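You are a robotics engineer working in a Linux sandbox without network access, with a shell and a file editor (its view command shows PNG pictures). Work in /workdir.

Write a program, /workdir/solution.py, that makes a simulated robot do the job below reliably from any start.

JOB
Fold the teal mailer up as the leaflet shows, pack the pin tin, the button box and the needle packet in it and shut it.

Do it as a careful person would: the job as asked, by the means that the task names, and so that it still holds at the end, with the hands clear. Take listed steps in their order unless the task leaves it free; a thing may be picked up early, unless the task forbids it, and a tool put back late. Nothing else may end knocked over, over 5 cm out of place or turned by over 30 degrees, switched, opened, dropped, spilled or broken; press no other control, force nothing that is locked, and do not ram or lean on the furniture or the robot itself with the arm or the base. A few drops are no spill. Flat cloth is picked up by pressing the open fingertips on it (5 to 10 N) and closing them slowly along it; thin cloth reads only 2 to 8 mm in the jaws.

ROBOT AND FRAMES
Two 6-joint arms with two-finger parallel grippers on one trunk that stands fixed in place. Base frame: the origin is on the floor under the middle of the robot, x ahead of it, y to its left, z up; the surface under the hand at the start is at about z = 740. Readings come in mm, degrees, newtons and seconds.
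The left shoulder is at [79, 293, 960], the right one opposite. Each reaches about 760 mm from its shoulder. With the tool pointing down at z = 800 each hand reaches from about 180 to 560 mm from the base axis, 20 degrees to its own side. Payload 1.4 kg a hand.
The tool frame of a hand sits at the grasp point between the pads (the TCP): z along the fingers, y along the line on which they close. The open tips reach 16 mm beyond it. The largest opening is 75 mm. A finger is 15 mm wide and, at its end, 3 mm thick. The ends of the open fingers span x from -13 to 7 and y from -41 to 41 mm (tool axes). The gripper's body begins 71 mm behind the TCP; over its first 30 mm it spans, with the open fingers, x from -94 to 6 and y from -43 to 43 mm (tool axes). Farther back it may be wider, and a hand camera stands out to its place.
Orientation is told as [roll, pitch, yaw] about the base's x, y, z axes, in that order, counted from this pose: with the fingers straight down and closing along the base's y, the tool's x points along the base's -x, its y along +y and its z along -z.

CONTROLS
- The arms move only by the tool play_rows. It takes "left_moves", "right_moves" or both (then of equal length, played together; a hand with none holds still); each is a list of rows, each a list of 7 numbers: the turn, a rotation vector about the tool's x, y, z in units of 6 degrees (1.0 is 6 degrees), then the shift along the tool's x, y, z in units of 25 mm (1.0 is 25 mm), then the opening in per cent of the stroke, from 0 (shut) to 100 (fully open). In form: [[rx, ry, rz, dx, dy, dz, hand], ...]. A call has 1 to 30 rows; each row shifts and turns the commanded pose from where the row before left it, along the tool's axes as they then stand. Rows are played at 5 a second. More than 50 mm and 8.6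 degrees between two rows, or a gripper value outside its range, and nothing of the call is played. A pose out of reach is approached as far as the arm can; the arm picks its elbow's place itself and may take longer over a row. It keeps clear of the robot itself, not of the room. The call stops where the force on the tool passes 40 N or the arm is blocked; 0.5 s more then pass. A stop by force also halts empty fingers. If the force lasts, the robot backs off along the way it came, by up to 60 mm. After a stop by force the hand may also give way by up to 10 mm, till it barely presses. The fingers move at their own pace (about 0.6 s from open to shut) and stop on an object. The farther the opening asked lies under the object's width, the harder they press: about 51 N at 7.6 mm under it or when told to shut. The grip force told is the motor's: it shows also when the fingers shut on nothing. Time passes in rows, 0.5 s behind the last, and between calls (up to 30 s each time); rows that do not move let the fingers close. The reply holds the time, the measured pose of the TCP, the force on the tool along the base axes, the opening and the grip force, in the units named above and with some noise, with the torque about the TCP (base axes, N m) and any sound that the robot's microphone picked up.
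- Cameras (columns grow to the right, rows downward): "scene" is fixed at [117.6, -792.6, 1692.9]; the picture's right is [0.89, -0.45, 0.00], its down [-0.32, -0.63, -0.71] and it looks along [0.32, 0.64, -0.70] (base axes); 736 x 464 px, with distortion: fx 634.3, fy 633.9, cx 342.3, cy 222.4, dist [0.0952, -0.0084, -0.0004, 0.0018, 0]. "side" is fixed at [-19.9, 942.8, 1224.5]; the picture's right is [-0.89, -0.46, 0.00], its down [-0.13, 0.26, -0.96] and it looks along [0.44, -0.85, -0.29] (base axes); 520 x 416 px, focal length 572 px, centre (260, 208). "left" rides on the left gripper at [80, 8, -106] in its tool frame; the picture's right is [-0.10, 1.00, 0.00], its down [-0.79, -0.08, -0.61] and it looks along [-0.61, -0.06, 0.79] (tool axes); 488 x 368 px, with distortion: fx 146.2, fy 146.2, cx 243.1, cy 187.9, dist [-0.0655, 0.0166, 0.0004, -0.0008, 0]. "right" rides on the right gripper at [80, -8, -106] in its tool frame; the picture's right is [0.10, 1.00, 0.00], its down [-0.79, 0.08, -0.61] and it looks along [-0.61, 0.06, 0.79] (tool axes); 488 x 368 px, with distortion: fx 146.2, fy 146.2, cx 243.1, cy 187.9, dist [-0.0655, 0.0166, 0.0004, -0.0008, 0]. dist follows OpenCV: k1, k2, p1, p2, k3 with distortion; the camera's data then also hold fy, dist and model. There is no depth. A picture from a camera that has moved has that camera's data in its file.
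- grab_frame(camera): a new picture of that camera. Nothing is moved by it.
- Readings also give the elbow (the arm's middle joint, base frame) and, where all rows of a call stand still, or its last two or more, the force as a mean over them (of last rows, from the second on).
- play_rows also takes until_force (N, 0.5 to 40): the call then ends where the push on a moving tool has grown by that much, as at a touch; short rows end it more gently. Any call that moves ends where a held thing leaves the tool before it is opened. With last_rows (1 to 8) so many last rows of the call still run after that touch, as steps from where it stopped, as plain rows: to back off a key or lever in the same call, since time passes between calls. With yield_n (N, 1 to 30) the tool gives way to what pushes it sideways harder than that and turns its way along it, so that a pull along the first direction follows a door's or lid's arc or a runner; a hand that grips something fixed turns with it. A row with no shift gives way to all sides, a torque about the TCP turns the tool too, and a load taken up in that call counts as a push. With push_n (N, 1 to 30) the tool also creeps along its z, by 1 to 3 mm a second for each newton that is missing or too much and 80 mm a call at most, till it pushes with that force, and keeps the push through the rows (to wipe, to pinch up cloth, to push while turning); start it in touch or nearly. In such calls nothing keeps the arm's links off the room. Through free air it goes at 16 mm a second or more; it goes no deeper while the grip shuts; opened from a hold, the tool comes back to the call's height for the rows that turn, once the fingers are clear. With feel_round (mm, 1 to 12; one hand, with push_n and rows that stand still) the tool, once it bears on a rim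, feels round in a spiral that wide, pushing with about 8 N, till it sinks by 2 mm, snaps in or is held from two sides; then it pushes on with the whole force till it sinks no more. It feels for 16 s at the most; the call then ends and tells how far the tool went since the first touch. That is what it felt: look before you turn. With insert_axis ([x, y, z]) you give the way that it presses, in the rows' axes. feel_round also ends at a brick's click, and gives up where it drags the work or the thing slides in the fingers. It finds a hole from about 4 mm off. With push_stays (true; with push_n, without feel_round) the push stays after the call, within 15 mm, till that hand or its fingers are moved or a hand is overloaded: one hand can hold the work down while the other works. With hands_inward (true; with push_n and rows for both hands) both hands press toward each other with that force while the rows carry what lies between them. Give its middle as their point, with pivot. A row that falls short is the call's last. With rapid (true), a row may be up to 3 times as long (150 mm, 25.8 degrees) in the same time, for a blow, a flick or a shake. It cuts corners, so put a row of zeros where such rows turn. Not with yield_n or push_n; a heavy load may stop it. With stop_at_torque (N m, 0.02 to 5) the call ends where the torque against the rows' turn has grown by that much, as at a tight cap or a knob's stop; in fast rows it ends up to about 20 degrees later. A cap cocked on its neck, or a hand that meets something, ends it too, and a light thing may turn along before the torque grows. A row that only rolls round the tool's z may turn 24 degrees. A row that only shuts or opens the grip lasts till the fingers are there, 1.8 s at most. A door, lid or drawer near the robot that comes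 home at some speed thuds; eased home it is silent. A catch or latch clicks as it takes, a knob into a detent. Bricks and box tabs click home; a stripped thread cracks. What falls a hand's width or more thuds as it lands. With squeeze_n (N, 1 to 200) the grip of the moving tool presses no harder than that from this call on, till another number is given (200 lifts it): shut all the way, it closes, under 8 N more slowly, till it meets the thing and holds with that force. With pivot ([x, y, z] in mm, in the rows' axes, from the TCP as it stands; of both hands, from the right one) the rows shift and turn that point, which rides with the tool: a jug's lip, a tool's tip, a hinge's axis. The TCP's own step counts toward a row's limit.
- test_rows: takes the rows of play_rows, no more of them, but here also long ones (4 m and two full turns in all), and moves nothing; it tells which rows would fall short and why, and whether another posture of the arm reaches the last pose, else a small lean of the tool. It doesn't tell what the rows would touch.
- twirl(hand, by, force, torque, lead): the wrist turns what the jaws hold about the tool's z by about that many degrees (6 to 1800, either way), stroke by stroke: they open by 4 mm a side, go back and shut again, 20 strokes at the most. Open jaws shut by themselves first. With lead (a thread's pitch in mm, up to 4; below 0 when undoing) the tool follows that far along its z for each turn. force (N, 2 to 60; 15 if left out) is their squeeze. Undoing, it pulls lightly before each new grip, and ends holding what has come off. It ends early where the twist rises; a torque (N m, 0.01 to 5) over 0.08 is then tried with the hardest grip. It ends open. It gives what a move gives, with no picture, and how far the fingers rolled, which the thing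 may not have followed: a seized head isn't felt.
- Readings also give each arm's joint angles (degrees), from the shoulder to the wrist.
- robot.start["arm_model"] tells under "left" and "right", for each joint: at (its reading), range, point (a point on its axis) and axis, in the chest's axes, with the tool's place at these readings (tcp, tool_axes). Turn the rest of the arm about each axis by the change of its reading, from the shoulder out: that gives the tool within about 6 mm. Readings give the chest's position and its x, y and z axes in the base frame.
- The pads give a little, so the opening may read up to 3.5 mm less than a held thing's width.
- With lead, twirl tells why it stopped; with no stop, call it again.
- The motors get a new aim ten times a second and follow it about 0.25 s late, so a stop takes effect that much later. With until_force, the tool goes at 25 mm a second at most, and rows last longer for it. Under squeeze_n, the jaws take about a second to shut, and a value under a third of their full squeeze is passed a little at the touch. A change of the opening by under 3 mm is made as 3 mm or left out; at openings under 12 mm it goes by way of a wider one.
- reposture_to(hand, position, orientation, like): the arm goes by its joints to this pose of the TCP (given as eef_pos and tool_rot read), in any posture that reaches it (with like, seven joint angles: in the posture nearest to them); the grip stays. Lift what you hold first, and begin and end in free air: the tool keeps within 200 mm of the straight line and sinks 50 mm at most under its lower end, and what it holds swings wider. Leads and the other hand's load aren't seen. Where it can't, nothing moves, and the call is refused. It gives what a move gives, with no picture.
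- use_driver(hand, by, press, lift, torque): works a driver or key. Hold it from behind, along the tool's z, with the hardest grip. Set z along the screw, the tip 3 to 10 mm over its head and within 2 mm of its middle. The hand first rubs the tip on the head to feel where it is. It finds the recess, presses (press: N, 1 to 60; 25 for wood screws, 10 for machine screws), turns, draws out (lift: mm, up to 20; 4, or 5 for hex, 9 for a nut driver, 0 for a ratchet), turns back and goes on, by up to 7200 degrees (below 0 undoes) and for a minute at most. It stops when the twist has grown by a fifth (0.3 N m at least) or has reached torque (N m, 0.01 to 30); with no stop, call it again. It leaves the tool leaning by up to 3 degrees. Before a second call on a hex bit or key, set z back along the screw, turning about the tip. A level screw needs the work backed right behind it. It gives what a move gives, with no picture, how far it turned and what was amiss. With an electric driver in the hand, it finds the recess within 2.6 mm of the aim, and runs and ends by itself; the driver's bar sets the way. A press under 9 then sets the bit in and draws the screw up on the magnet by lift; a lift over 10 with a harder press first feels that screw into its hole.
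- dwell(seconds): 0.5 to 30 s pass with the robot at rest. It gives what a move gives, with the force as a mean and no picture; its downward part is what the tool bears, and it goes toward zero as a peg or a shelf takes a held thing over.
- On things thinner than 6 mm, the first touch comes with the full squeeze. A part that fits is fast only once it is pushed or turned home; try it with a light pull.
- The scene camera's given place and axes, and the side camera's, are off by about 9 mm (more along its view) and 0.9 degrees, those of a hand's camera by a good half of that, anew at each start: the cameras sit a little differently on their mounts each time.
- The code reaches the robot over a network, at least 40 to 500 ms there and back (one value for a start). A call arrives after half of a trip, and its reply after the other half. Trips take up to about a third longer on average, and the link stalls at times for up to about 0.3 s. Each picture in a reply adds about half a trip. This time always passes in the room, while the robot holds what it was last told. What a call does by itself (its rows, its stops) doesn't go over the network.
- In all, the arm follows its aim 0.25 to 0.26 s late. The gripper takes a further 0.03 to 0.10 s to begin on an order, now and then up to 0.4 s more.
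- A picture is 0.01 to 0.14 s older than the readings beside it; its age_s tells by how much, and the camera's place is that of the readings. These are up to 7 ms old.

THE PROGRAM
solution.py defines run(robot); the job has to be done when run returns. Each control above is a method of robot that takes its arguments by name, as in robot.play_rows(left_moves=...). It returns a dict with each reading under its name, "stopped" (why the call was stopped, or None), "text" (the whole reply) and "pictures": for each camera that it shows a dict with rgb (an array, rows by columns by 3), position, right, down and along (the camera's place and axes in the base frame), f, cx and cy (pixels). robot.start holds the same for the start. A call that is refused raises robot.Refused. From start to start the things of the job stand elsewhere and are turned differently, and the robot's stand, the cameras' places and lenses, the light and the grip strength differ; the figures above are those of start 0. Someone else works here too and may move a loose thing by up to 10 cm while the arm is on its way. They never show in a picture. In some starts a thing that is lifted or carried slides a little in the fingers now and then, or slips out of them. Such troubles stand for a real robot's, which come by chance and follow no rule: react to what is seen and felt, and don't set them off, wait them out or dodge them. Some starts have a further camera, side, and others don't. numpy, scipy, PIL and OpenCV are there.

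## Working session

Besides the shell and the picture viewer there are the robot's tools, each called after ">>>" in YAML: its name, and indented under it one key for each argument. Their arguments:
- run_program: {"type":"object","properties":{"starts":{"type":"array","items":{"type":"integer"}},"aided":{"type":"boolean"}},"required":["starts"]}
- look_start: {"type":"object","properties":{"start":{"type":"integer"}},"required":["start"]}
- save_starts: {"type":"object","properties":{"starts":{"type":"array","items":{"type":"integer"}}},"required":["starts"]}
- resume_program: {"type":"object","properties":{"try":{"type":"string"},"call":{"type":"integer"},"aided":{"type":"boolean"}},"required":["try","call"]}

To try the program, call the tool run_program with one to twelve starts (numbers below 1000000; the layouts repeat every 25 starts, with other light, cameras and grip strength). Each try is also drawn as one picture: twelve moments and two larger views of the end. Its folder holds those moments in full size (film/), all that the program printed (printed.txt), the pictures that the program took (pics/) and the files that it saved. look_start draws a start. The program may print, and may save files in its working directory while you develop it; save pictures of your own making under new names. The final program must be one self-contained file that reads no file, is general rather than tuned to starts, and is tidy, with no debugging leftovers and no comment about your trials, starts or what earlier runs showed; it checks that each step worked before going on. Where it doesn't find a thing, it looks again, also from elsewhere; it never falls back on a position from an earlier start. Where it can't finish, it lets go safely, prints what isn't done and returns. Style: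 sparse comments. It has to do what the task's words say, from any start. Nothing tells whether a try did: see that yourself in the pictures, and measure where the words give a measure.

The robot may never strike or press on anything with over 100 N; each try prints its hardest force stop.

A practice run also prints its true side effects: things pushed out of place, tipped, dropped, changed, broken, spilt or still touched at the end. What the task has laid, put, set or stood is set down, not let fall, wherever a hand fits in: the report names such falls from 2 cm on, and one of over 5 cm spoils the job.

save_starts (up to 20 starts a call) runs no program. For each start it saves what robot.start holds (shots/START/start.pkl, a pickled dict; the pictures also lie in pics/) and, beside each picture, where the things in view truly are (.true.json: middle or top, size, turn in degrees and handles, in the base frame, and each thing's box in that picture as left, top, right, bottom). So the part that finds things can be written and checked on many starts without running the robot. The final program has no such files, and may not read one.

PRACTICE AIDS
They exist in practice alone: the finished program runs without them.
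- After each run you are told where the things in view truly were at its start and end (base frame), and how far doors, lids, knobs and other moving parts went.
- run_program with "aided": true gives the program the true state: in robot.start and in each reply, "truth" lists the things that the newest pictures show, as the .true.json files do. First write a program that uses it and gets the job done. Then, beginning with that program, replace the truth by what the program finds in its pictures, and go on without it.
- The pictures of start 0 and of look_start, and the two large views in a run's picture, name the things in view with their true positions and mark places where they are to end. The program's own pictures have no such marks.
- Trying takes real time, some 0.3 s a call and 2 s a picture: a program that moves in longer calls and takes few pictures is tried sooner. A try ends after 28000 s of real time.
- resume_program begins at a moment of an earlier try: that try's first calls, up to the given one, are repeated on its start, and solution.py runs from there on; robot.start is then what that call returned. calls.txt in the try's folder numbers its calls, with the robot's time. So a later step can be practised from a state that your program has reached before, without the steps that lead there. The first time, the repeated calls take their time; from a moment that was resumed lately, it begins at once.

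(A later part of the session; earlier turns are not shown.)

```bash
cd /workdir && cat runs/065*/log.txt | cut -c1-200
```

```text
[7] fold the right front ear t=408 call=171 F31
  carry l 430,-56,90
  look r #0 436,-56,90 err -0.4,0.1,0.3 mv 5 fear- 4/-13
  push lag -0.8
  look r #1 435,-56,90 err -0.0,-0.5,-0.3 mv 1 front 86/89 fear- 91/91
[8] fold the right back ear t=463 call=191 F13
  push lag 0.5
  look r #2 435,-56,90 err -0.1,-0.6,-0.2 mv 0 back 76/76 bear- 89/89
[9] fold the left back ear t=494 call=202 F13
  look r #3 434,-56,90 err -2.2,-1.1,0.1 mv 1
  carry r 462,-122,83
  look l #4 459,-123,83 err -1.1,-2.3,-0.3 mv 3 lid -38/-42
  push lag 0.5
  look l #5 460,-123,83 err 0.3,-1.8,-0.4 mv 2 back 73/75 bear+ 93/88
[10] fold the left front ear t=566 call=230 F13
  carry r 427,-96,95
  look l #6 427,-94,95 err -0.3,-1.7,0.2 mv 2
  push lag 0.1
  look l #7 424,-95,96 err -1.8,-2.8,-0.4 mv 3 front 84/88 fear+ 96/95
[11] roll and lock the left side wall t=610 call=247 F11
  carry r 380,-142,92
  look l #8 386,-142,92 err -1.1,-0.3,-0.1 mv 6
  look l #9 382,-143,91 err -1.5,-1.8,0.8 mv 3 back 83/84 bear+ 93/86
   STOP 271 ['stopped in row 6 (left hand): the held thing left the tool; the commanded pose is now the measured one'] qL 45,66,49,66,86,47 qR 2,42,100,41,38,-84
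    271 heard: click
  look l #10 387,-144,92 err -0.3,-1.5,-0.3 mv 5 front 84/88 back 87/88 owal+ 88 wtop+ 100 iwal+ 94/98
[12] roll and lock the right side wall t=680 call=280 F21
  look l #11 387,-142,92 err -1.0,-2.0,-0.3 mv 3 wtop+ 97/81 iwal+ 91/98
  carry l 390,-41,93
  look r #12 395,-38,92 err 1.5,-1.4,-0.0 mv 6 wtop+ 97/81 iwal+ 91/98
   STOP 304 ['stopped in row 5 (right hand): the held thing left the tool; the commanded pose is now the measured one'] qL 26,44,100,8,44,-48 qR 26,44,93,45,87,29
    306 heard: click
  look r #13 398,-35,92 err 3.8,2.4,0.2 mv 4 front 90/89 back 87/89 wtop+ 97/81 iwal+ 91/98 owal- 87 wtop- 72 iwal- 64/87
[13] place the mailer for packing t=750 call=314 F20
[14] pack the pin tin t=761 call=318 F2
  look l #14 398,-39,93 err 0.8,-1.5,-0.2 mv 5 wtop+ 97/81 iwal+ 91/98 wtop- 72/92 iwal- 64/87
  pick pin 527,181,-11 err 2.0,-0.7,-0 z748 tilt0 w 33.2
  locate pin 412,-67,-89 err -5.3,-1.5,0 z751 tilt0 in box -28,-13,6
[15] pack the button box t=794 call=334 F4
  look l #17 400,-40,93 err -1.6,-2.4,-0.4 mv 3 wtop+ 97/81 wtop- 72/92 iwal- 64/87
  pick but 347,196,-1 err 1.1,-0.5,0 z748 tilt0 w 32.9
  locate but 422,-47,92 err 5.3,-41.3,-1 z751 tilt0 in box -8,-22,6
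[16] pack the needle packet t=834 call=352 F5
  look l #21 405,-40,92 err 2.5,-2.4,0.4 mv 5 wtop+ 97/81 wtop- 72/92 iwal- 64/87
  pick nee 419,195,1 err 1.9,0.8,0 z748 tilt0 w 25.1
  locate nee 394,-44,-90 err 6.8,-5.4,-3 z751 tilt0 in box -3,12,6
[17] fold the right wing t=870 call=369 F17
  look l #25 406,-40,93 err 2.8,-2.0,0.9 mv 1 wtop+ 97/81 wtop- 72/92 iwal- 64/87
  carry l 406,-41,120
  look r #26 408,-40,120 err 1.0,0.1,0.2 mv 2 wtop+ 98/81 iwal+ 91/98 wtop- 72/92 iwal- 64/87
  look r #27 409,-42,120 err 2.2,-1.5,-0.5 mv 2 lid -40 tuck -1/-7 wtop+ 98/81 iwal+ 91/98 wtop- 73/92 iwal- 64/87 wwin- 95
[18] fold the left wing t=925 call=391 F14
  carry l 409,-40,90
  look r #28 414,-35,90 err 1.5,0.9,-0.5 mv 8 wtop+ 98/81 iwal+ 91/98 wtop- 72/92
  carry r 414,-35,60
  look l #29 413,-41,59 err 2.8,-3.0,0.1 mv 6 back 83/90 lid -32/-42 wtop- 72/92 iwal- 64/87
  look l #30 411,-40,59 err 0.9,-2.2,-0.1 mv 2 lid -42/-46 wwin+ 93/93 wtop- 73/92 iwal- 64/87
[19] fold the tuck t=1000 call=421 F12
  carry r 401,-38,106
  look l #31 399,-35,107 err 0.3,-1.5,-0.2 mv 3 wtop- 72/92 iwal- 64/87
  look l #32 398,-32,107 err -0.7,1.8,0.3 mv 3 lid -41 tuck 82 wtop+ 98/81 iwal+ 90/98 wtop- 72/92 iwal- 64/87
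[20] shut the lid t=1051 call=438 F12
  look l #33 401,-35,105 err -0.4,-2.2,-0.3 mv 4 lid 118/91 tuck 88/89 wtop+ 97/81 iwal+ 90/98 wtop- 72/92
cut at 1101.5 456
```

View /workdir/runs/065_start0/film.png

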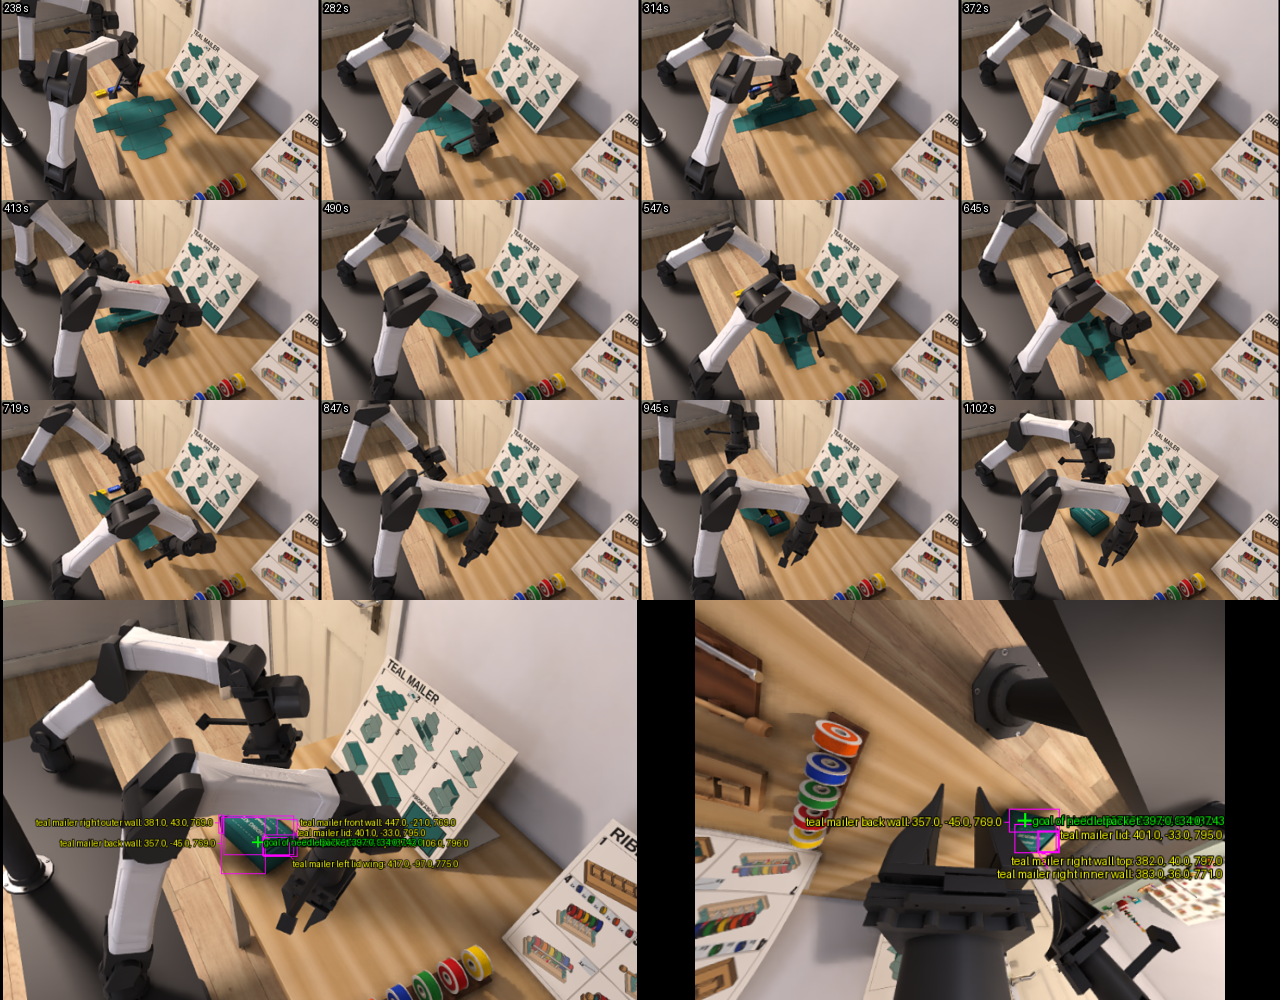

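```bash
cd /workdir && (./trc 065 263 279; ./trc 065 298 312; ./trc 065 358 366; ./trc 065 439 454) | sed 's/ w0.0//g; s/:[0-9]* / /'
```

```text
263 fold_side l 212,-15,64 d1,-0,-1 F0,1,1 r -26,-54,75 d-1,-3,0 F0,-0,-1 w2.7 front=65 box-1,-9,0,24
264 fold_side l 178,-13,3 d1,2,-2 F3,3,0 r -29,-54,74 d-4,-3,-1 F-2,0,-1 w2.7 box-5,-9,0,22
265 fold_side l 174,-9,18 d2,1,-1 F2,-1,-0 r -27,-53,36 d-3,-2,1 F-3,1,3 w2.7 front=88 back=82 owal+=10 wtop+=8 iwal+=8 box-3,-4,1,1
266 bear_down r -29,-53,33 d6,-6,9 F-3,2,11 w2.7
267 fold_side l 72,20,65 d0,2,1 F4,2,2 w50.5 bear+=92 owal+=91 wtop+=18 iwal+=12
268 fold_side l 64,18,31 d-1,-0,5 F-1,-2,3 w28.4 wtop+=89 iwal+=54
269 lock_side l 70,17,20 d-5,-1,4 F-3,-2,2 w28.1 iwal+=69
270 lock_side l 73,19,21 d-2,1,5 F-1,0,2 w9.2 fear+=90 wtop+=69 iwal+=111 box-1,-4,1,0
271 lock_side l 73,19,18 d-2,1,10 F-0,-1,3 w8.6 r -27,-53,35 d7,-6,11 F-0,-0,3 w2.7 back=86 bear+=89 wtop+=82 iwal+=99
272 lock_side l 75,18,16 d0,0,8 F-2,-1,18 w8.6 r -27,-52,32 d7,-6,9 F-6,-1,15 w2.7
273 lock_side l 78,17,11 d3,-1,-1 F-2,-0,1 w24.6
274 lock_side l 77,15,81 d2,-3,-1 F-0,-0,-1 w24.6
275 lock_side l 77,3,76 d3,-2,-1 F-2,-3,0
276 lock_side l 77,4,57 d3,-1,-3 F2,2,-0
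277 lock_side l 78,4,52 d-7,0,12 F2,1,21
278 lock_side l 76,3,127 d2,-2,0 F1,1,0
279 travel l 5,44,155 d-1,-1,0 F-2,-2,0 r -26,-52,33 d8,-5,9 F-5,0,15 w2.7
298 fold_side r -176,-17,4 d1,-2,-1 F-1,-2,-1
299 fold_side l 25,-43,35 d0,-1,0 F1,1,2 w2.7 r -176,-11,16 d-4,-1,-3 F-0,-2,-2 owal-=12 wtop-=6 iwal-=5
300 bear_down l 27,-43,31 d-12,-9,13 F1,-1,11 w2.7 box1,1,0,1
301 fold_side r -73,17,62 d-1,-1,-3 F-3,-2,-1 w50.2 owal-=90 wtop-=23 iwal-=12
302 fold_side r -66,19,22 d-2,1,-4 F-1,1,4 w26.7 wtop-=99 iwal-=51
303 lock_side r -69,18,13 d6,-0,-3 F2,-0,2 w26.7 iwal-=59
304 lock_side l 25,-43,34 d-14,-10,16 F1,1,5 w2.7 r -74,19,13 d1,1,-3 F0,-1,1 w9.2 wtop-=70 iwal-=110
305 lock_side l 27,-43,32 d-12,-9,14 F1,1,8 w2.7 r -75,18,13 d-0,0,-3 F1,-2,3 w9.2
306 lock_side r -75,19,10 d0,1,2 F-0,1,13 w9.2 wtop-=81 iwal-=99
307 lock_side r -76,18,12 d-1,0,-0 F-1,1,-0 w25.1
308 lock_side r -75,15,83 d0,-3,1 F0,-0,-1 w25.1
309 lock_side r -74,3,75 d-0,-2,-2 F-1,1,1
310 lock_side r -73,4,59 d1,-1,-1 F-1,0,1
311 lock_side r -74,5,53 d7,3,7 F0,-0,20 wtop-=92 iwal-=87
312 lock_side r -74,3,126 d-0,-2,-1 F1,-1,-1
358 pick l 235,-22,3 d0,1,-1 F0,0,1 w44.0
359 pick l 234,-23,3 d0,1,-1 F1,0,3 w25.1
360 put l 234,-26,85 d0,-3,1 F-0,-0,-1 w25.1
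361 travel l -2,22,87 d-2,-1,-2 F-0,0,-0 w25.1
362 put l 1,24,70 d1,1,-4 F-0,-1,1 w25.1
363 put l -1,24,19 d-1,0,9 F3,-0,17 w25.1
364 put l -2,23,22 d-2,-1,13 F-1,-2,2 w31.1
365 put l -2,22,91 d-2,-1,1 F-1,1,-2 w31.1
366 travel l -22,13,135 d-2,-2,0 F-1,-0,0 w31.1
439 travel l 33,82,195 d1,-12,16 F-3,-1,0 w72.1 r -27,-47,31 d10,-4,9 F-1,0,11 w2.7
440 travel l 33,94,175 d0,-1,-5 F1,1,1 w72.1
441 shut l 32,95,146 d-0,1,-3 F1,-1,1 w72.1
442 shut l 11,67,117 d1,-1,-3 F2,0,1 w72.1
443 shut l 10,24,139 d0,1,-3 F2,1,0 w72.4 lid=-8
444 shut l 8,27,125 d-2,-7,1 F-0,-1,3 w33.5 lid=10 tuck=122
445 let_go r -25,-48,35 d2,-0,-0 F0,3,-1 w2.7
446 let_go l 8,28,125 d-2,-6,1 F-1,0,2 w33.5 r -25,-50,36 d2,-2,1 F-1,-0,-0 w29.7 box-2,1,-1,0
447 let_go r -99,-48,113 d-2,-1,-2 F1,3,0 w29.7
448 travel r -294,164,177 d1,1,-1 F-0,-2,-1 w29.7
449 shut l 9,-22,73 d-1,1,2 F2,2,3 w27.3 r -294,164,179 d1,1,0 F1,-0,0 w29.7 lid=67 tuck=127
450 shut l 8,-32,75 d-2,8,1 F-2,-1,1 w54.8 tuck=105
451 shut l 8,-40,55 d-2,5,-1 F2,2,4 w54.8 lid=91 tuck=88 box-2,-2,-2,0
452 shut l 10,-38,52 d-18,-1,11 F0,-1,16 w54.8
453 shut l 9,-45,124 d-1,-0,-1 F-1,-0,-2 w54.8
454 shut:1691
```

```bash
cd /workdir && ls && wc -l src/* && cat build.sh sol dr lg trc ed.py
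```

```text
__pycache__
build.sh
dev.py
dr
dry.py
dryrun.py
ed.py
exp.py
fake.py
geo.py
kin.py
lg
log.txt
main.py
off.py
pics
remeasure.py
runs
see.py
shots
sol
solution.py
src
start0
steps.py
steps2.py
tmp
tools.py
trc
vis.py
  111 src/a_geometry.py
  145 src/b_arm.py
  149 src/c_shapes.py
  268 src/d_vision.py
  182 src/e_rig.py
  136 src/f_poses.py
  316 src/g_bench.py
  437 src/h_job.py
 1744 total
#!/bin/bash
cat /workdir/src/[a-z]_*.py > /workdir/main.py
#!/bin/bash
printf "import sys; sys.path.insert(0,'/workdir')\nfrom dev import *\ndef run(robot): dev_run(robot,$1)\n" > /workdir/solution.py; /workdir/build.sh
#!/bin/bash
cd /workdir; ./build.sh; python3 dryrun.py "$@" 2>&1 | grep -E "==|(far|reel|plat|hous|other|joint|~things)=-|Error|Trace|File|total|Setback" | cut -c1-170 | sed 's/  */ /g'
#!/bin/bash
for d in $(ls -d /workdir/runs/* | tail -${1:-1}); do echo "== $(basename $d) $(tail -1 $d/calls.txt | cut -c1-14)"; head -${2:-60} $d/log.txt | sed 's/  */ /g' | cut -c1-240; done
#!/bin/bash
# tr run from to
awk -v a=${2:-0} -v b=${3:-9999} '$1>=a && $1<=b' /workdir/runs/$1*/trace.txt | cut -c1-200
import glob
def rep(a,b,n=1):
    hits=[(p,open(p).read()) for p in sorted(glob.glob('/workdir/src/*.py'))]
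    c=sum(s.count(a) for p,s in hits)
    assert c==n or (n==0 and c>0),(c,a)
    for p,s in hits:
        if a in s: open(p,'w').write(s.replace(a,b))
def func(name,new,cls_indent='    '):
    import re
    pat=re.compile(r'^'+cls_indent+r'def '+name+r'\(.*?(?=\n\n+'+r'(?:'+cls_indent+r'(?:def |@)|\S)|\n*\Z)',re.S|re.M)
    hits=[(p,open(p).read()) for p in sorted(glob.glob('/workdir/src/*.py'))]
    hits=[(p,s) for p,s in hits if pat.search(s)]
    assert len(hits)==1 and len(pat.findall(hits[0][1]))==1,(name,len(hits))
    p,s=hits[0]; open(p,'w').write(pat.sub(lambda m:new.strip('\n'),s))
```

```bash
cd /workdir && cat src/a_geometry.py src/b_arm.py src/c_shapes.py
```

```text
"""Folds the teal mailer, packs the three items in it and shuts it.

Lengths are in mm and angles in degrees. The mailer's frame lies in the middle of its floor,
with x along the front wall and y toward the lid.
"""
import copy
import re

import cv2
import numpy as np
from scipy.ndimage import binary_opening, minimum_filter1d
from scipy.optimize import minimize
from scipy.spatial import cKDTree
from scipy.spatial.distance import cdist

X, Y, Z = np.eye(3)
TABLE = 740.0
CARD = 3.0
TIP = np.array([0.0, 0.0, 16.0])


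class Setback(Exception):
    """A step did not go as planned."""


# ---------------------------------------------------------------- geometry

def unit(v):
    return np.asarray(v, float) / np.linalg.norm(v)


def cos_sin(angle):
    return np.cos(np.radians(angle)), np.sin(np.radians(angle))


def wrap(angle, period=360):
    return (angle + period / 2) % period - period / 2


def pose(position=(0, 0, 0), rotvec=(0, 0, 0)):
    T = np.eye(4)
    T[:3, :3] = cv2.Rodrigues(np.radians(np.asarray(rotvec, float)))[0]
    T[:3, 3] = position
    return T


def turn(rotvec, about=(0, 0, 0)):
    T = pose(rotvec=rotvec)
    T[:3, 3] = about - T[:3, :3] @ about
    return T


def inv(T):
    return np.linalg.inv(T)


def rotvec_of(T):
    return np.degrees(cv2.Rodrigues(np.ascontiguousarray(T[:3, :3]))[0].ravel())


def apply(T, points):
    return np.asarray(points, float) @ T[:3, :3].T + T[:3, 3]


def blend(A, B, t):
    T = A @ pose(rotvec=t * rotvec_of(inv(A) @ B))
    T[:3, 3] = A[:3, 3] + t * (B[:3, 3] - A[:3, 3])
    return T


def raised(T, height):
    return pose(Z * height) @ T


def backed(T, distance):
    return T @ pose(-Z * distance)


def lean(toward_x=0.0, toward_y=0.0):
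    """Direction of fingers that point down, with the wrist leaning by these angles."""
    return -unit([np.tan(np.radians(toward_x)), np.tan(np.radians(toward_y)), 1])


def tool(point, along, camera_side, at=TIP):
    """Tool pose that puts the tool's point `at` on `point`."""
    z = unit(along)
    x = unit(camera_side - z * np.dot(camera_side, z))
    T = np.eye(4)
    T[:3, :3] = np.c_[x, np.cross(z, x), z]
    T[:3, 3] = point - T[:3, :3] @ at
    return T


def chain_end(lengths, folds):
    """End point and direction of a chain of hinged panels."""
    angles = np.cumsum(folds)
    return np.array(cos_sin(angles)) @ lengths, angles[-1]


def around(point, radius):
    return point + radius * np.array([[0, 0, 0]] + [[*cos_sin(angle), 0] for angle in range(0, 360, 45)])


def slopes(function, x, indices=None, step=0.05):
    """Derivatives of a vector function, one column for each index."""
    x = np.asarray(x, float)
    here = function(x)
    shifts = np.eye(len(x))[slice(None) if indices is None else indices]
    return np.stack([(function(x + step * shift) - here) / step for shift in shifts], -1)


# ---------------------------------------------------------------- arms

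LIMITS = np.array([[-148, 173], [-88, 118], [24, 175], [-88, 88], [2, 178], [-118, 118]])
STIFFNESS = np.array([5, 5, 4, 0.25, 0.25, 0.2])  # N m per degree
FRICTION = np.array([0.18, 0.3, 0.2, 0.35, 0.3, 0.4])  # degrees by which a joint trails its aim
ZEROED_AT = np.array([400.0, 300.0, 800.0])  # about here the readings fit whatever the joints' offsets
SHOULDER = np.array([60.0, 300.0, 960.0])
UPPER_ARM, FOREARM, ELBOW_KINK = 264.0, 252.24, 13.76
FINGER_HEIGHT = [0, 6, 12, 21, 28, 34, 42, 50, 59, 66, 76]
FINGER_BACK = [-8, -11, -17, -26, -33, -40, -52, -68, -88, -92, -92]
FINGER_THICKNESS = [3, 3, 3.5, 5, 7, 9, 12, 16, 21, 23, 23]


def finger_points(width, heights=FINGER_HEIGHT, across=7):
    points = []
    for height in heights:
        back = np.interp(height, FINGER_HEIGHT, FINGER_BACK)
        outer = width / 2 + np.interp(height, FINGER_HEIGHT, FINGER_THICKNESS)
        points += [[x, y, TIP[2] - height] for x in np.linspace(back, 7, 2 + int((7 - back) / across))
                   for y in (-outer, outer)]
    return np.array(points)


GRIPPER_SPHERES = np.array(
    [[x, y, z, 0] for x in np.linspace(-94, 6, 9) for y in np.linspace(-43, 43, 7) for z in (-71, -85)
     if abs(y) > 40 or x < -90 or x > 5]
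    + [[-44, 0, z, 30] for z in range(-100, -170, -14)]
    + [[x, 0, -106, 6] for x in range(-10, 80, 12)] + [[80, 0, -108, 18]], float)


def camera_pose(picture):
    return tool(picture["position"], picture["along"], np.array(picture["right"]), np.zeros(3))


class Arm:
    """Kinematics and calibration of one arm. All poses are true ones, not readings."""

    def __init__(self, name, reply):
        self.name, self.reply = name, reply
        self.side = 1 if name == "left" else -1
        self.mirror = np.diag([1.0, self.side, 1, 1])
        self.errors = np.zeros(18)  # joint offsets, the camera's shift and turn, the base's shift and turn
        self.base = np.eye(4)
        self.zeroed = self.solve(tool(apply(self.mirror, ZEROED_AT), -Z, -X, np.zeros(3)))[0]
        self.mount = inv(self.reading) @ camera_pose(reply["pictures"][name])
        self.tip_in_camera = None
        self.opening = self.width
        self.lead, self.trim = np.zeros((2, 6))  # what the commands add against friction and against sag
        self.other = self.aim = self.command = self.hold = None

    def links(self, q):
        radial = np.array([*cos_sin(-q[0]), 0])
        normal = np.array([-radial[1], radial[0], 0])
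        c, s = cos_sin(np.array([q[1], q[1] + q[2] - ELBOW_KINK, q[1] + q[2] + q[3], q[4], q[5]]))
        shoulder = SHOULDER + 20 * radial
        elbow = shoulder + UPPER_ARM * (radial * s[0] + Z * c[0])
        wrist = elbow + FOREARM * (radial * s[1] + Z * c[1])
        forward, level = radial * s[2] + Z * c[2], radial * c[2] - Z * s[2]
        z = forward * s[3] - normal * c[3]
        x = level * c[4] - np.cross(z, level) * s[4]
        hand = wrist + 74 * forward
        T = tool(hand + 44 * x, z, x, -166.3 * Z)
        joints = np.array([shoulder, elbow, wrist, hand, hand - 50 * level])
        return self.mirror @ T @ self.mirror, apply(self.mirror, joints)

    def nominal(self, q):
        return self.links(q)[0]

    def forward(self, q):
        return self.base @ self.nominal(q)

    def base_with(self, errors):
        here, there = self.nominal(self.zeroed)[:3, 3], self.nominal(self.zeroed + errors[:6])[:3, 3]
        return turn(errors[15:18], here) @ pose(errors[12:15] + here - there)

    def corrected(self, reading, joints, errors):
        return self.base_with(errors) @ self.nominal(joints + errors[:6]) @ inv(self.nominal(joints)) @ reading

    def solve(self, T):
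        """Joint angles for a pose, and their least margin to the limits."""
        x, _, z, point = (self.mirror @ inv(self.base) @ T @ self.mirror)[:3].T
        hand = point - 44 * x - 166.3 * z - SHOULDER
        azimuth = np.degrees(np.arctan2(hand[1], hand[0]))
        radial = np.array([*cos_sin(azimuth), 0])
        normal = np.array([-radial[1], radial[0], 0])
        pitch = np.degrees(np.arctan2(z @ radial, z[2]))
        c, s = cos_sin(pitch)
        out, up = hand @ radial - 74 * s - 20, hand[2] - 74 * c
        span = np.clip(np.hypot(out, up), 30, UPPER_ARM + FOREARM - 0.01)
        q2 = np.degrees(np.arctan2(out, up) - np.arccos((UPPER_ARM**2 + span**2 - FOREARM**2) / (2 * UPPER_ARM * span)))
        q3 = np.degrees(np.arccos((span**2 - UPPER_ARM**2 - FOREARM**2) / (2 * UPPER_ARM * FOREARM))) + ELBOW_KINK
        level = radial * c - Z * s
        q = np.array([-azimuth, q2, q3, wrap(pitch - q2 - q3), 90 + np.degrees(np.arcsin(np.clip(z @ normal, -1, 1))),
                      -np.degrees(np.arctan2(x @ np.cross(z, level), x @ level))])
        margins = (q - self.errors[:6] - LIMITS.T) * [[1], [-1]]
        return q, margins.min() - max(0, np.hypot(out, up) - span)

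    def aim_at(self, T):
        """Sets the aim and returns the command that takes the tool there."""
        q = self.solve(T)[0]
        self.aim, self.lead = T, np.clip(self.lead + q - self.solve(self.aim)[0], -FRICTION, FRICTION)
        return self.nominal(q - self.errors[:6] + self.lead + self.trim) @ inv(self.forward(q)) @ T

    def true_up(self):
        """At rest in free air: has the next command make up for what the tool is off its aim."""
        miss = self.solve(self.aim)[0] - self.solve(self.pose)[0]
        strain = self.lead + miss
        self.trim = np.clip(self.trim + strain - np.clip(strain, -FRICTION, FRICTION), -1.2, 1.2)
        self.lead = np.clip(strain + 3 * miss, -FRICTION, FRICTION)

    def loaded(self, T, force, at=TIP):
        """The aim at which the soft joints exert `force` while the tool rests at T."""
        q = self.solve(T)[0]
        torques = force @ slopes(lambda a: apply(self.forward(a), at), q) * np.degrees(1e-3)
        return self.forward(q + torques / STIFFNESS) @ inv(self.forward(q)) @ T

    def spheres(self, T, width):
        joints = apply(self.base, self.links(self.solve(T)[0])[1])
        hand = np.r_[np.pad(finger_points(width), ((0, 0), (0, 1))), GRIPPER_SPHERES]
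        hand[:, :3] = apply(T, hand[:, :3])
        return np.vstack([hand] + [np.c_[np.linspace(joints[i], joints[i + 1], n), np.full(n, radius)]
                                   for i, n, radius in ((3, 4, 42), (2, 4, 36), (1, 10, 35), (0, 8, 38))])

    @property
    def joints(self):
        return np.delete(self.reply[self.name + "_joint angles"], 2)

    @property
    def reading(self):
        roll, pitch, yaw = self.reply[self.name + "_tool_rot"]
        return pose(self.reply[self.name + "_eef_pos"], Z * yaw) @ turn(Y * pitch) @ turn(X * roll) @ turn(Y * 180)

    @property
    def pose(self):
        return self.corrected(self.reading, self.joints, self.errors)

    @property
    def force(self):
        return np.array(self.reply[self.name + "_contact_force"])

    @property
    def width(self):
        return self.reply[self.name + "_gripper_width"]


# ---------------------------------------------------------------- shapes

def arc(x, y, radius, start, end):
    return [(x + radius * c, y + radius * s) for c, s in zip(*cos_sin(np.linspace(start, end, 5)))]


def blank_panels():
    """For each panel of the flat blank: parent, a point on its crease, the crease's axis, outline."""
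    def symmetric(half):
        return np.r_[half, np.multiply(half, (-1, 1))[::-1]]

    panels = {
        "floor": (None, None, None, symmetric([(78.3, -46.5), (78.3, 46.5)])),
        "front": ("floor", -46.5 * Y, -X, symmetric(arc(0, -101.5, 10.6, 80, 0) + [(75, -101.5), (75, -46.5)])),
        "back": ("floor", 46.5 * Y, X, symmetric([(75, 46.5), (75, 101.5)])),
        "lid": ("back", 101.5 * Y, X, symmetric([(67, 101.5), (67, 191.3)])),
        "tuck": ("lid", 191.3 * Y, X, symmetric([(62.5, 191.3)] + arc(40.5, 218, 22, 0, 90))),
    }
    ear = np.array([(75, 50), (114, 50), (117.2, 53.5), (117.2, 83.5), (92, 98.6), (75, 99.2)])
    for side in (1, -1):
        for name, parent, outline in (
                ("front ear", "front", ear * (1, -1)),
                ("back ear", "back", ear),
                ("outer wall", "floor", [(78.3, -48), (133.4, -48), (133.4, 48), (78.3, 48)]),
                ("wall top", ("outer wall", side), [(133.4, -43.9), (140.2, -43.9), (140.2, 43.9), (133.4, 43.9)]),
                ("inner wall", ("wall top", side), [(140.2, -43.9), (193, -41), (193, 41), (140.2, 43.9)]),
                ("wing", "lid", [(67, 103.5), (80, 107), (95, 118.5), (105, 129), (113, 143), (113, 169), (67, 185)])):
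            panels[name, side] = (parent, side * outline[0][0] * X, -side * Y, np.multiply(outline, (side, 1)))
    return panels


PANELS = blank_panels()
SLOT = {name: 5 + i for i, name in enumerate(PANELS) if i}
FLAPS = [name for name in PANELS if name == "tuck" or name[0].endswith(("ear", "wing"))]


class Shape:
    """Faces on rigid parts. A state is x, y, z, yaw, two tilts and any crease angles."""

    def __init__(self, colour, faces):
        self.colour = colour
        outlines = [np.concatenate([np.linspace(a, b, 1 + int(np.linalg.norm(b - a) / 5), endpoint=False)
                                    for a, b in zip(corners, np.roll(corners, -1, 0))]) for _, corners in faces]
        counts = [len(outline) for outline in outlines]
        self.local = np.pad(np.concatenate(outlines), ((0, 0), (0, 1)), constant_values=1)
        self.part = np.repeat([part for part, _ in faces], counts)
        self.faces = np.split(np.arange(sum(counts)), np.cumsum(counts)[:-1])
        self.next = np.concatenate([np.roll(face, -1) for face in self.faces])

    def frames(self, state):
        return [placement(state)]

    def points(self, state, chosen=slice(None)):
        return np.einsum("nij,nj->ni", np.array(self.frames(state))[self.part[chosen], :3], self.local[chosen])

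    def likeness(self, state, view):
        evidence = view.evidence[self.colour]
        return cv2.sumElems(cv2.bitwise_and(evidence, evidence, mask=view.render(self, state)[0]))[0]


class Mailer(Shape):
    MAP_ORIGIN = 250

    def __init__(self):
        faces, self.map = [], np.full((2 * self.MAP_ORIGIN,) * 2, 255, np.uint8)
        for part, (*_, outline) in enumerate(PANELS.values()):
            corners = np.pad(outline[::int(np.sign(cv2.contourArea(outline.astype(np.float32), True)))], ((0, 0), (0, 1)))
            faces += [(part, corners + Z * CARD / 2), (part, corners[::-1] - Z * CARD / 2)]
            cv2.fillPoly(self.map, [np.round(outline[:, ::-1] + self.MAP_ORIGIN).astype(np.int32)], part)
        super().__init__("teal", faces)
        self.filling = [np.pad(8.0 * np.argwhere(self.map[::8, ::8] == part) - self.MAP_ORIGIN, ((0, 0), (0, 1)))
                        for part in range(len(PANELS))]
        along = (self.local[self.next] - self.local)[:, :3]
        on_flap = np.isin(self.part, [SLOT[name] - 5 for name in FLAPS]) & (self.local[:, 1] != PANELS["tuck"][1][1])
        self.cut = np.flatnonzero(on_flap & (self.local[:, 2] > 0) & (abs(along[:, 0]) > abs(along[:, 1])))
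        self.cut_middles = np.c_[self.local[self.cut, :2] + along[self.cut, :2] / 2, np.tile([0, 1], (len(self.cut), 1))]
        self.cut_areas = np.cross(along[self.cut], Z) * CARD

    def likeness(self, state, view):
        """Also counts the flaps' cut edges, whose brown flutes stand out where teal lies behind teal."""
        frames, eye = np.array(self.frames(state)), view.camera[:3, 3]
        points = np.einsum("nij,nj->ni", frames[self.part[self.cut], :3], self.cut_middles)
        areas = np.einsum("nij,nj->ni", frames[self.part[self.cut], :3, :3], self.cut_areas)
        sizes = (areas * (eye - points)).sum(1).clip(0) * view.lens["f"] ** 2 / np.linalg.norm(eye - points, axis=1) ** 3
        local = np.array([apply(inv(frame), np.r_[points, [eye]]) for frame in frames])
        rays = local[:, -1:] - local[:, :-1]
        share = -local[:, :-1, 2:] / (rays[..., 2:] + 1e-9)
        i, j = np.moveaxis((local[:, :-1] + share * rays + self.MAP_ORIGIN)[..., :2].clip(0, len(self.map) - 1).astype(int), -1, 0)
        hidden = ((self.map[i, j] == np.arange(len(frames))[:, None]) & (abs(share[..., 0] - 0.51) < 0.49)).any(0)
        return super().likeness(state, view) + 5 * (sizes * ~hidden) @ sample(view.flutes, view.project(points)[None])[0]

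    def frames(self, state):
        frames = {"floor": placement(state)}
        for name, slot in SLOT.items():
            parent, point, axis, _ = PANELS[name]
            frames[name] = frames[parent] @ turn(axis * state[slot], point)
        return list(frames.values())

    def frame(self, state, name):
        return self.frames(state)[list(PANELS).index(name)]

    def cloud(self, state):
        return np.vstack([self.points(state)] + [apply(*pair) for pair in zip(self.frames(state), self.filling)])


class Item(Shape):
    HEIGHT = 16.0

    def __init__(self, name, colour, length, width, place):
        self.name, self.length, self.width, self.place = name, length, width, place
        top = np.array([[1, 1, 1], [-1, 1, 1], [-1, -1, 1], [1, -1, 1]]) * [length, width, self.HEIGHT] / 2
        foot = top * [1, 1, -1]
        sides = [np.array([top[i - 1], foot[i - 1], foot[i], top[i]]) for i in range(4)]
        super().__init__(colour, [(0, corners) for corners in [top] + sides])
        self.state, self.packed = None, False


def finger_shape(width):
    faces = []
    for side in (1, -1):
        edge = [[6.3, side * (width / 2 + out), z] for out, z in ((0, 12.4), (1.5, 12.4), (6.3, -15), (15, -36), (0, -36))]
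        pad = [[x, side * width / 2, z] for x, z in ((6.3, 12.4), (6.3, -36), (-41.6, -36), (-18.4, 0.5), (-7, 12.4))]
        faces += [(0, np.array(edge[::-side])), (0, np.array(pad[::-side]))]
    return Shape("dark", faces)


def placement(state):
    return pose(state[:3], [state[4], state[5], 0]) @ turn(Z * state[3])


def state_of(T):
    yaw = np.degrees(np.arctan2(T[1, 0] - T[0, 1], T[0, 0] + T[1, 1]))
    return np.r_[T[:3, 3], yaw, rotvec_of(T @ turn(-Z * yaw))[:2]]


def flat_state(x, y, yaw):
    return np.r_[x, y, TABLE + CARD / 2, yaw, np.zeros(2 + len(SLOT))]


def creased(state, angles):
    state = state.copy()
    state[[SLOT[name] for name in angles]] = list(angles.values())
    return state


MAILER = Mailer()
FLAT = np.zeros(6 + len(SLOT))
```

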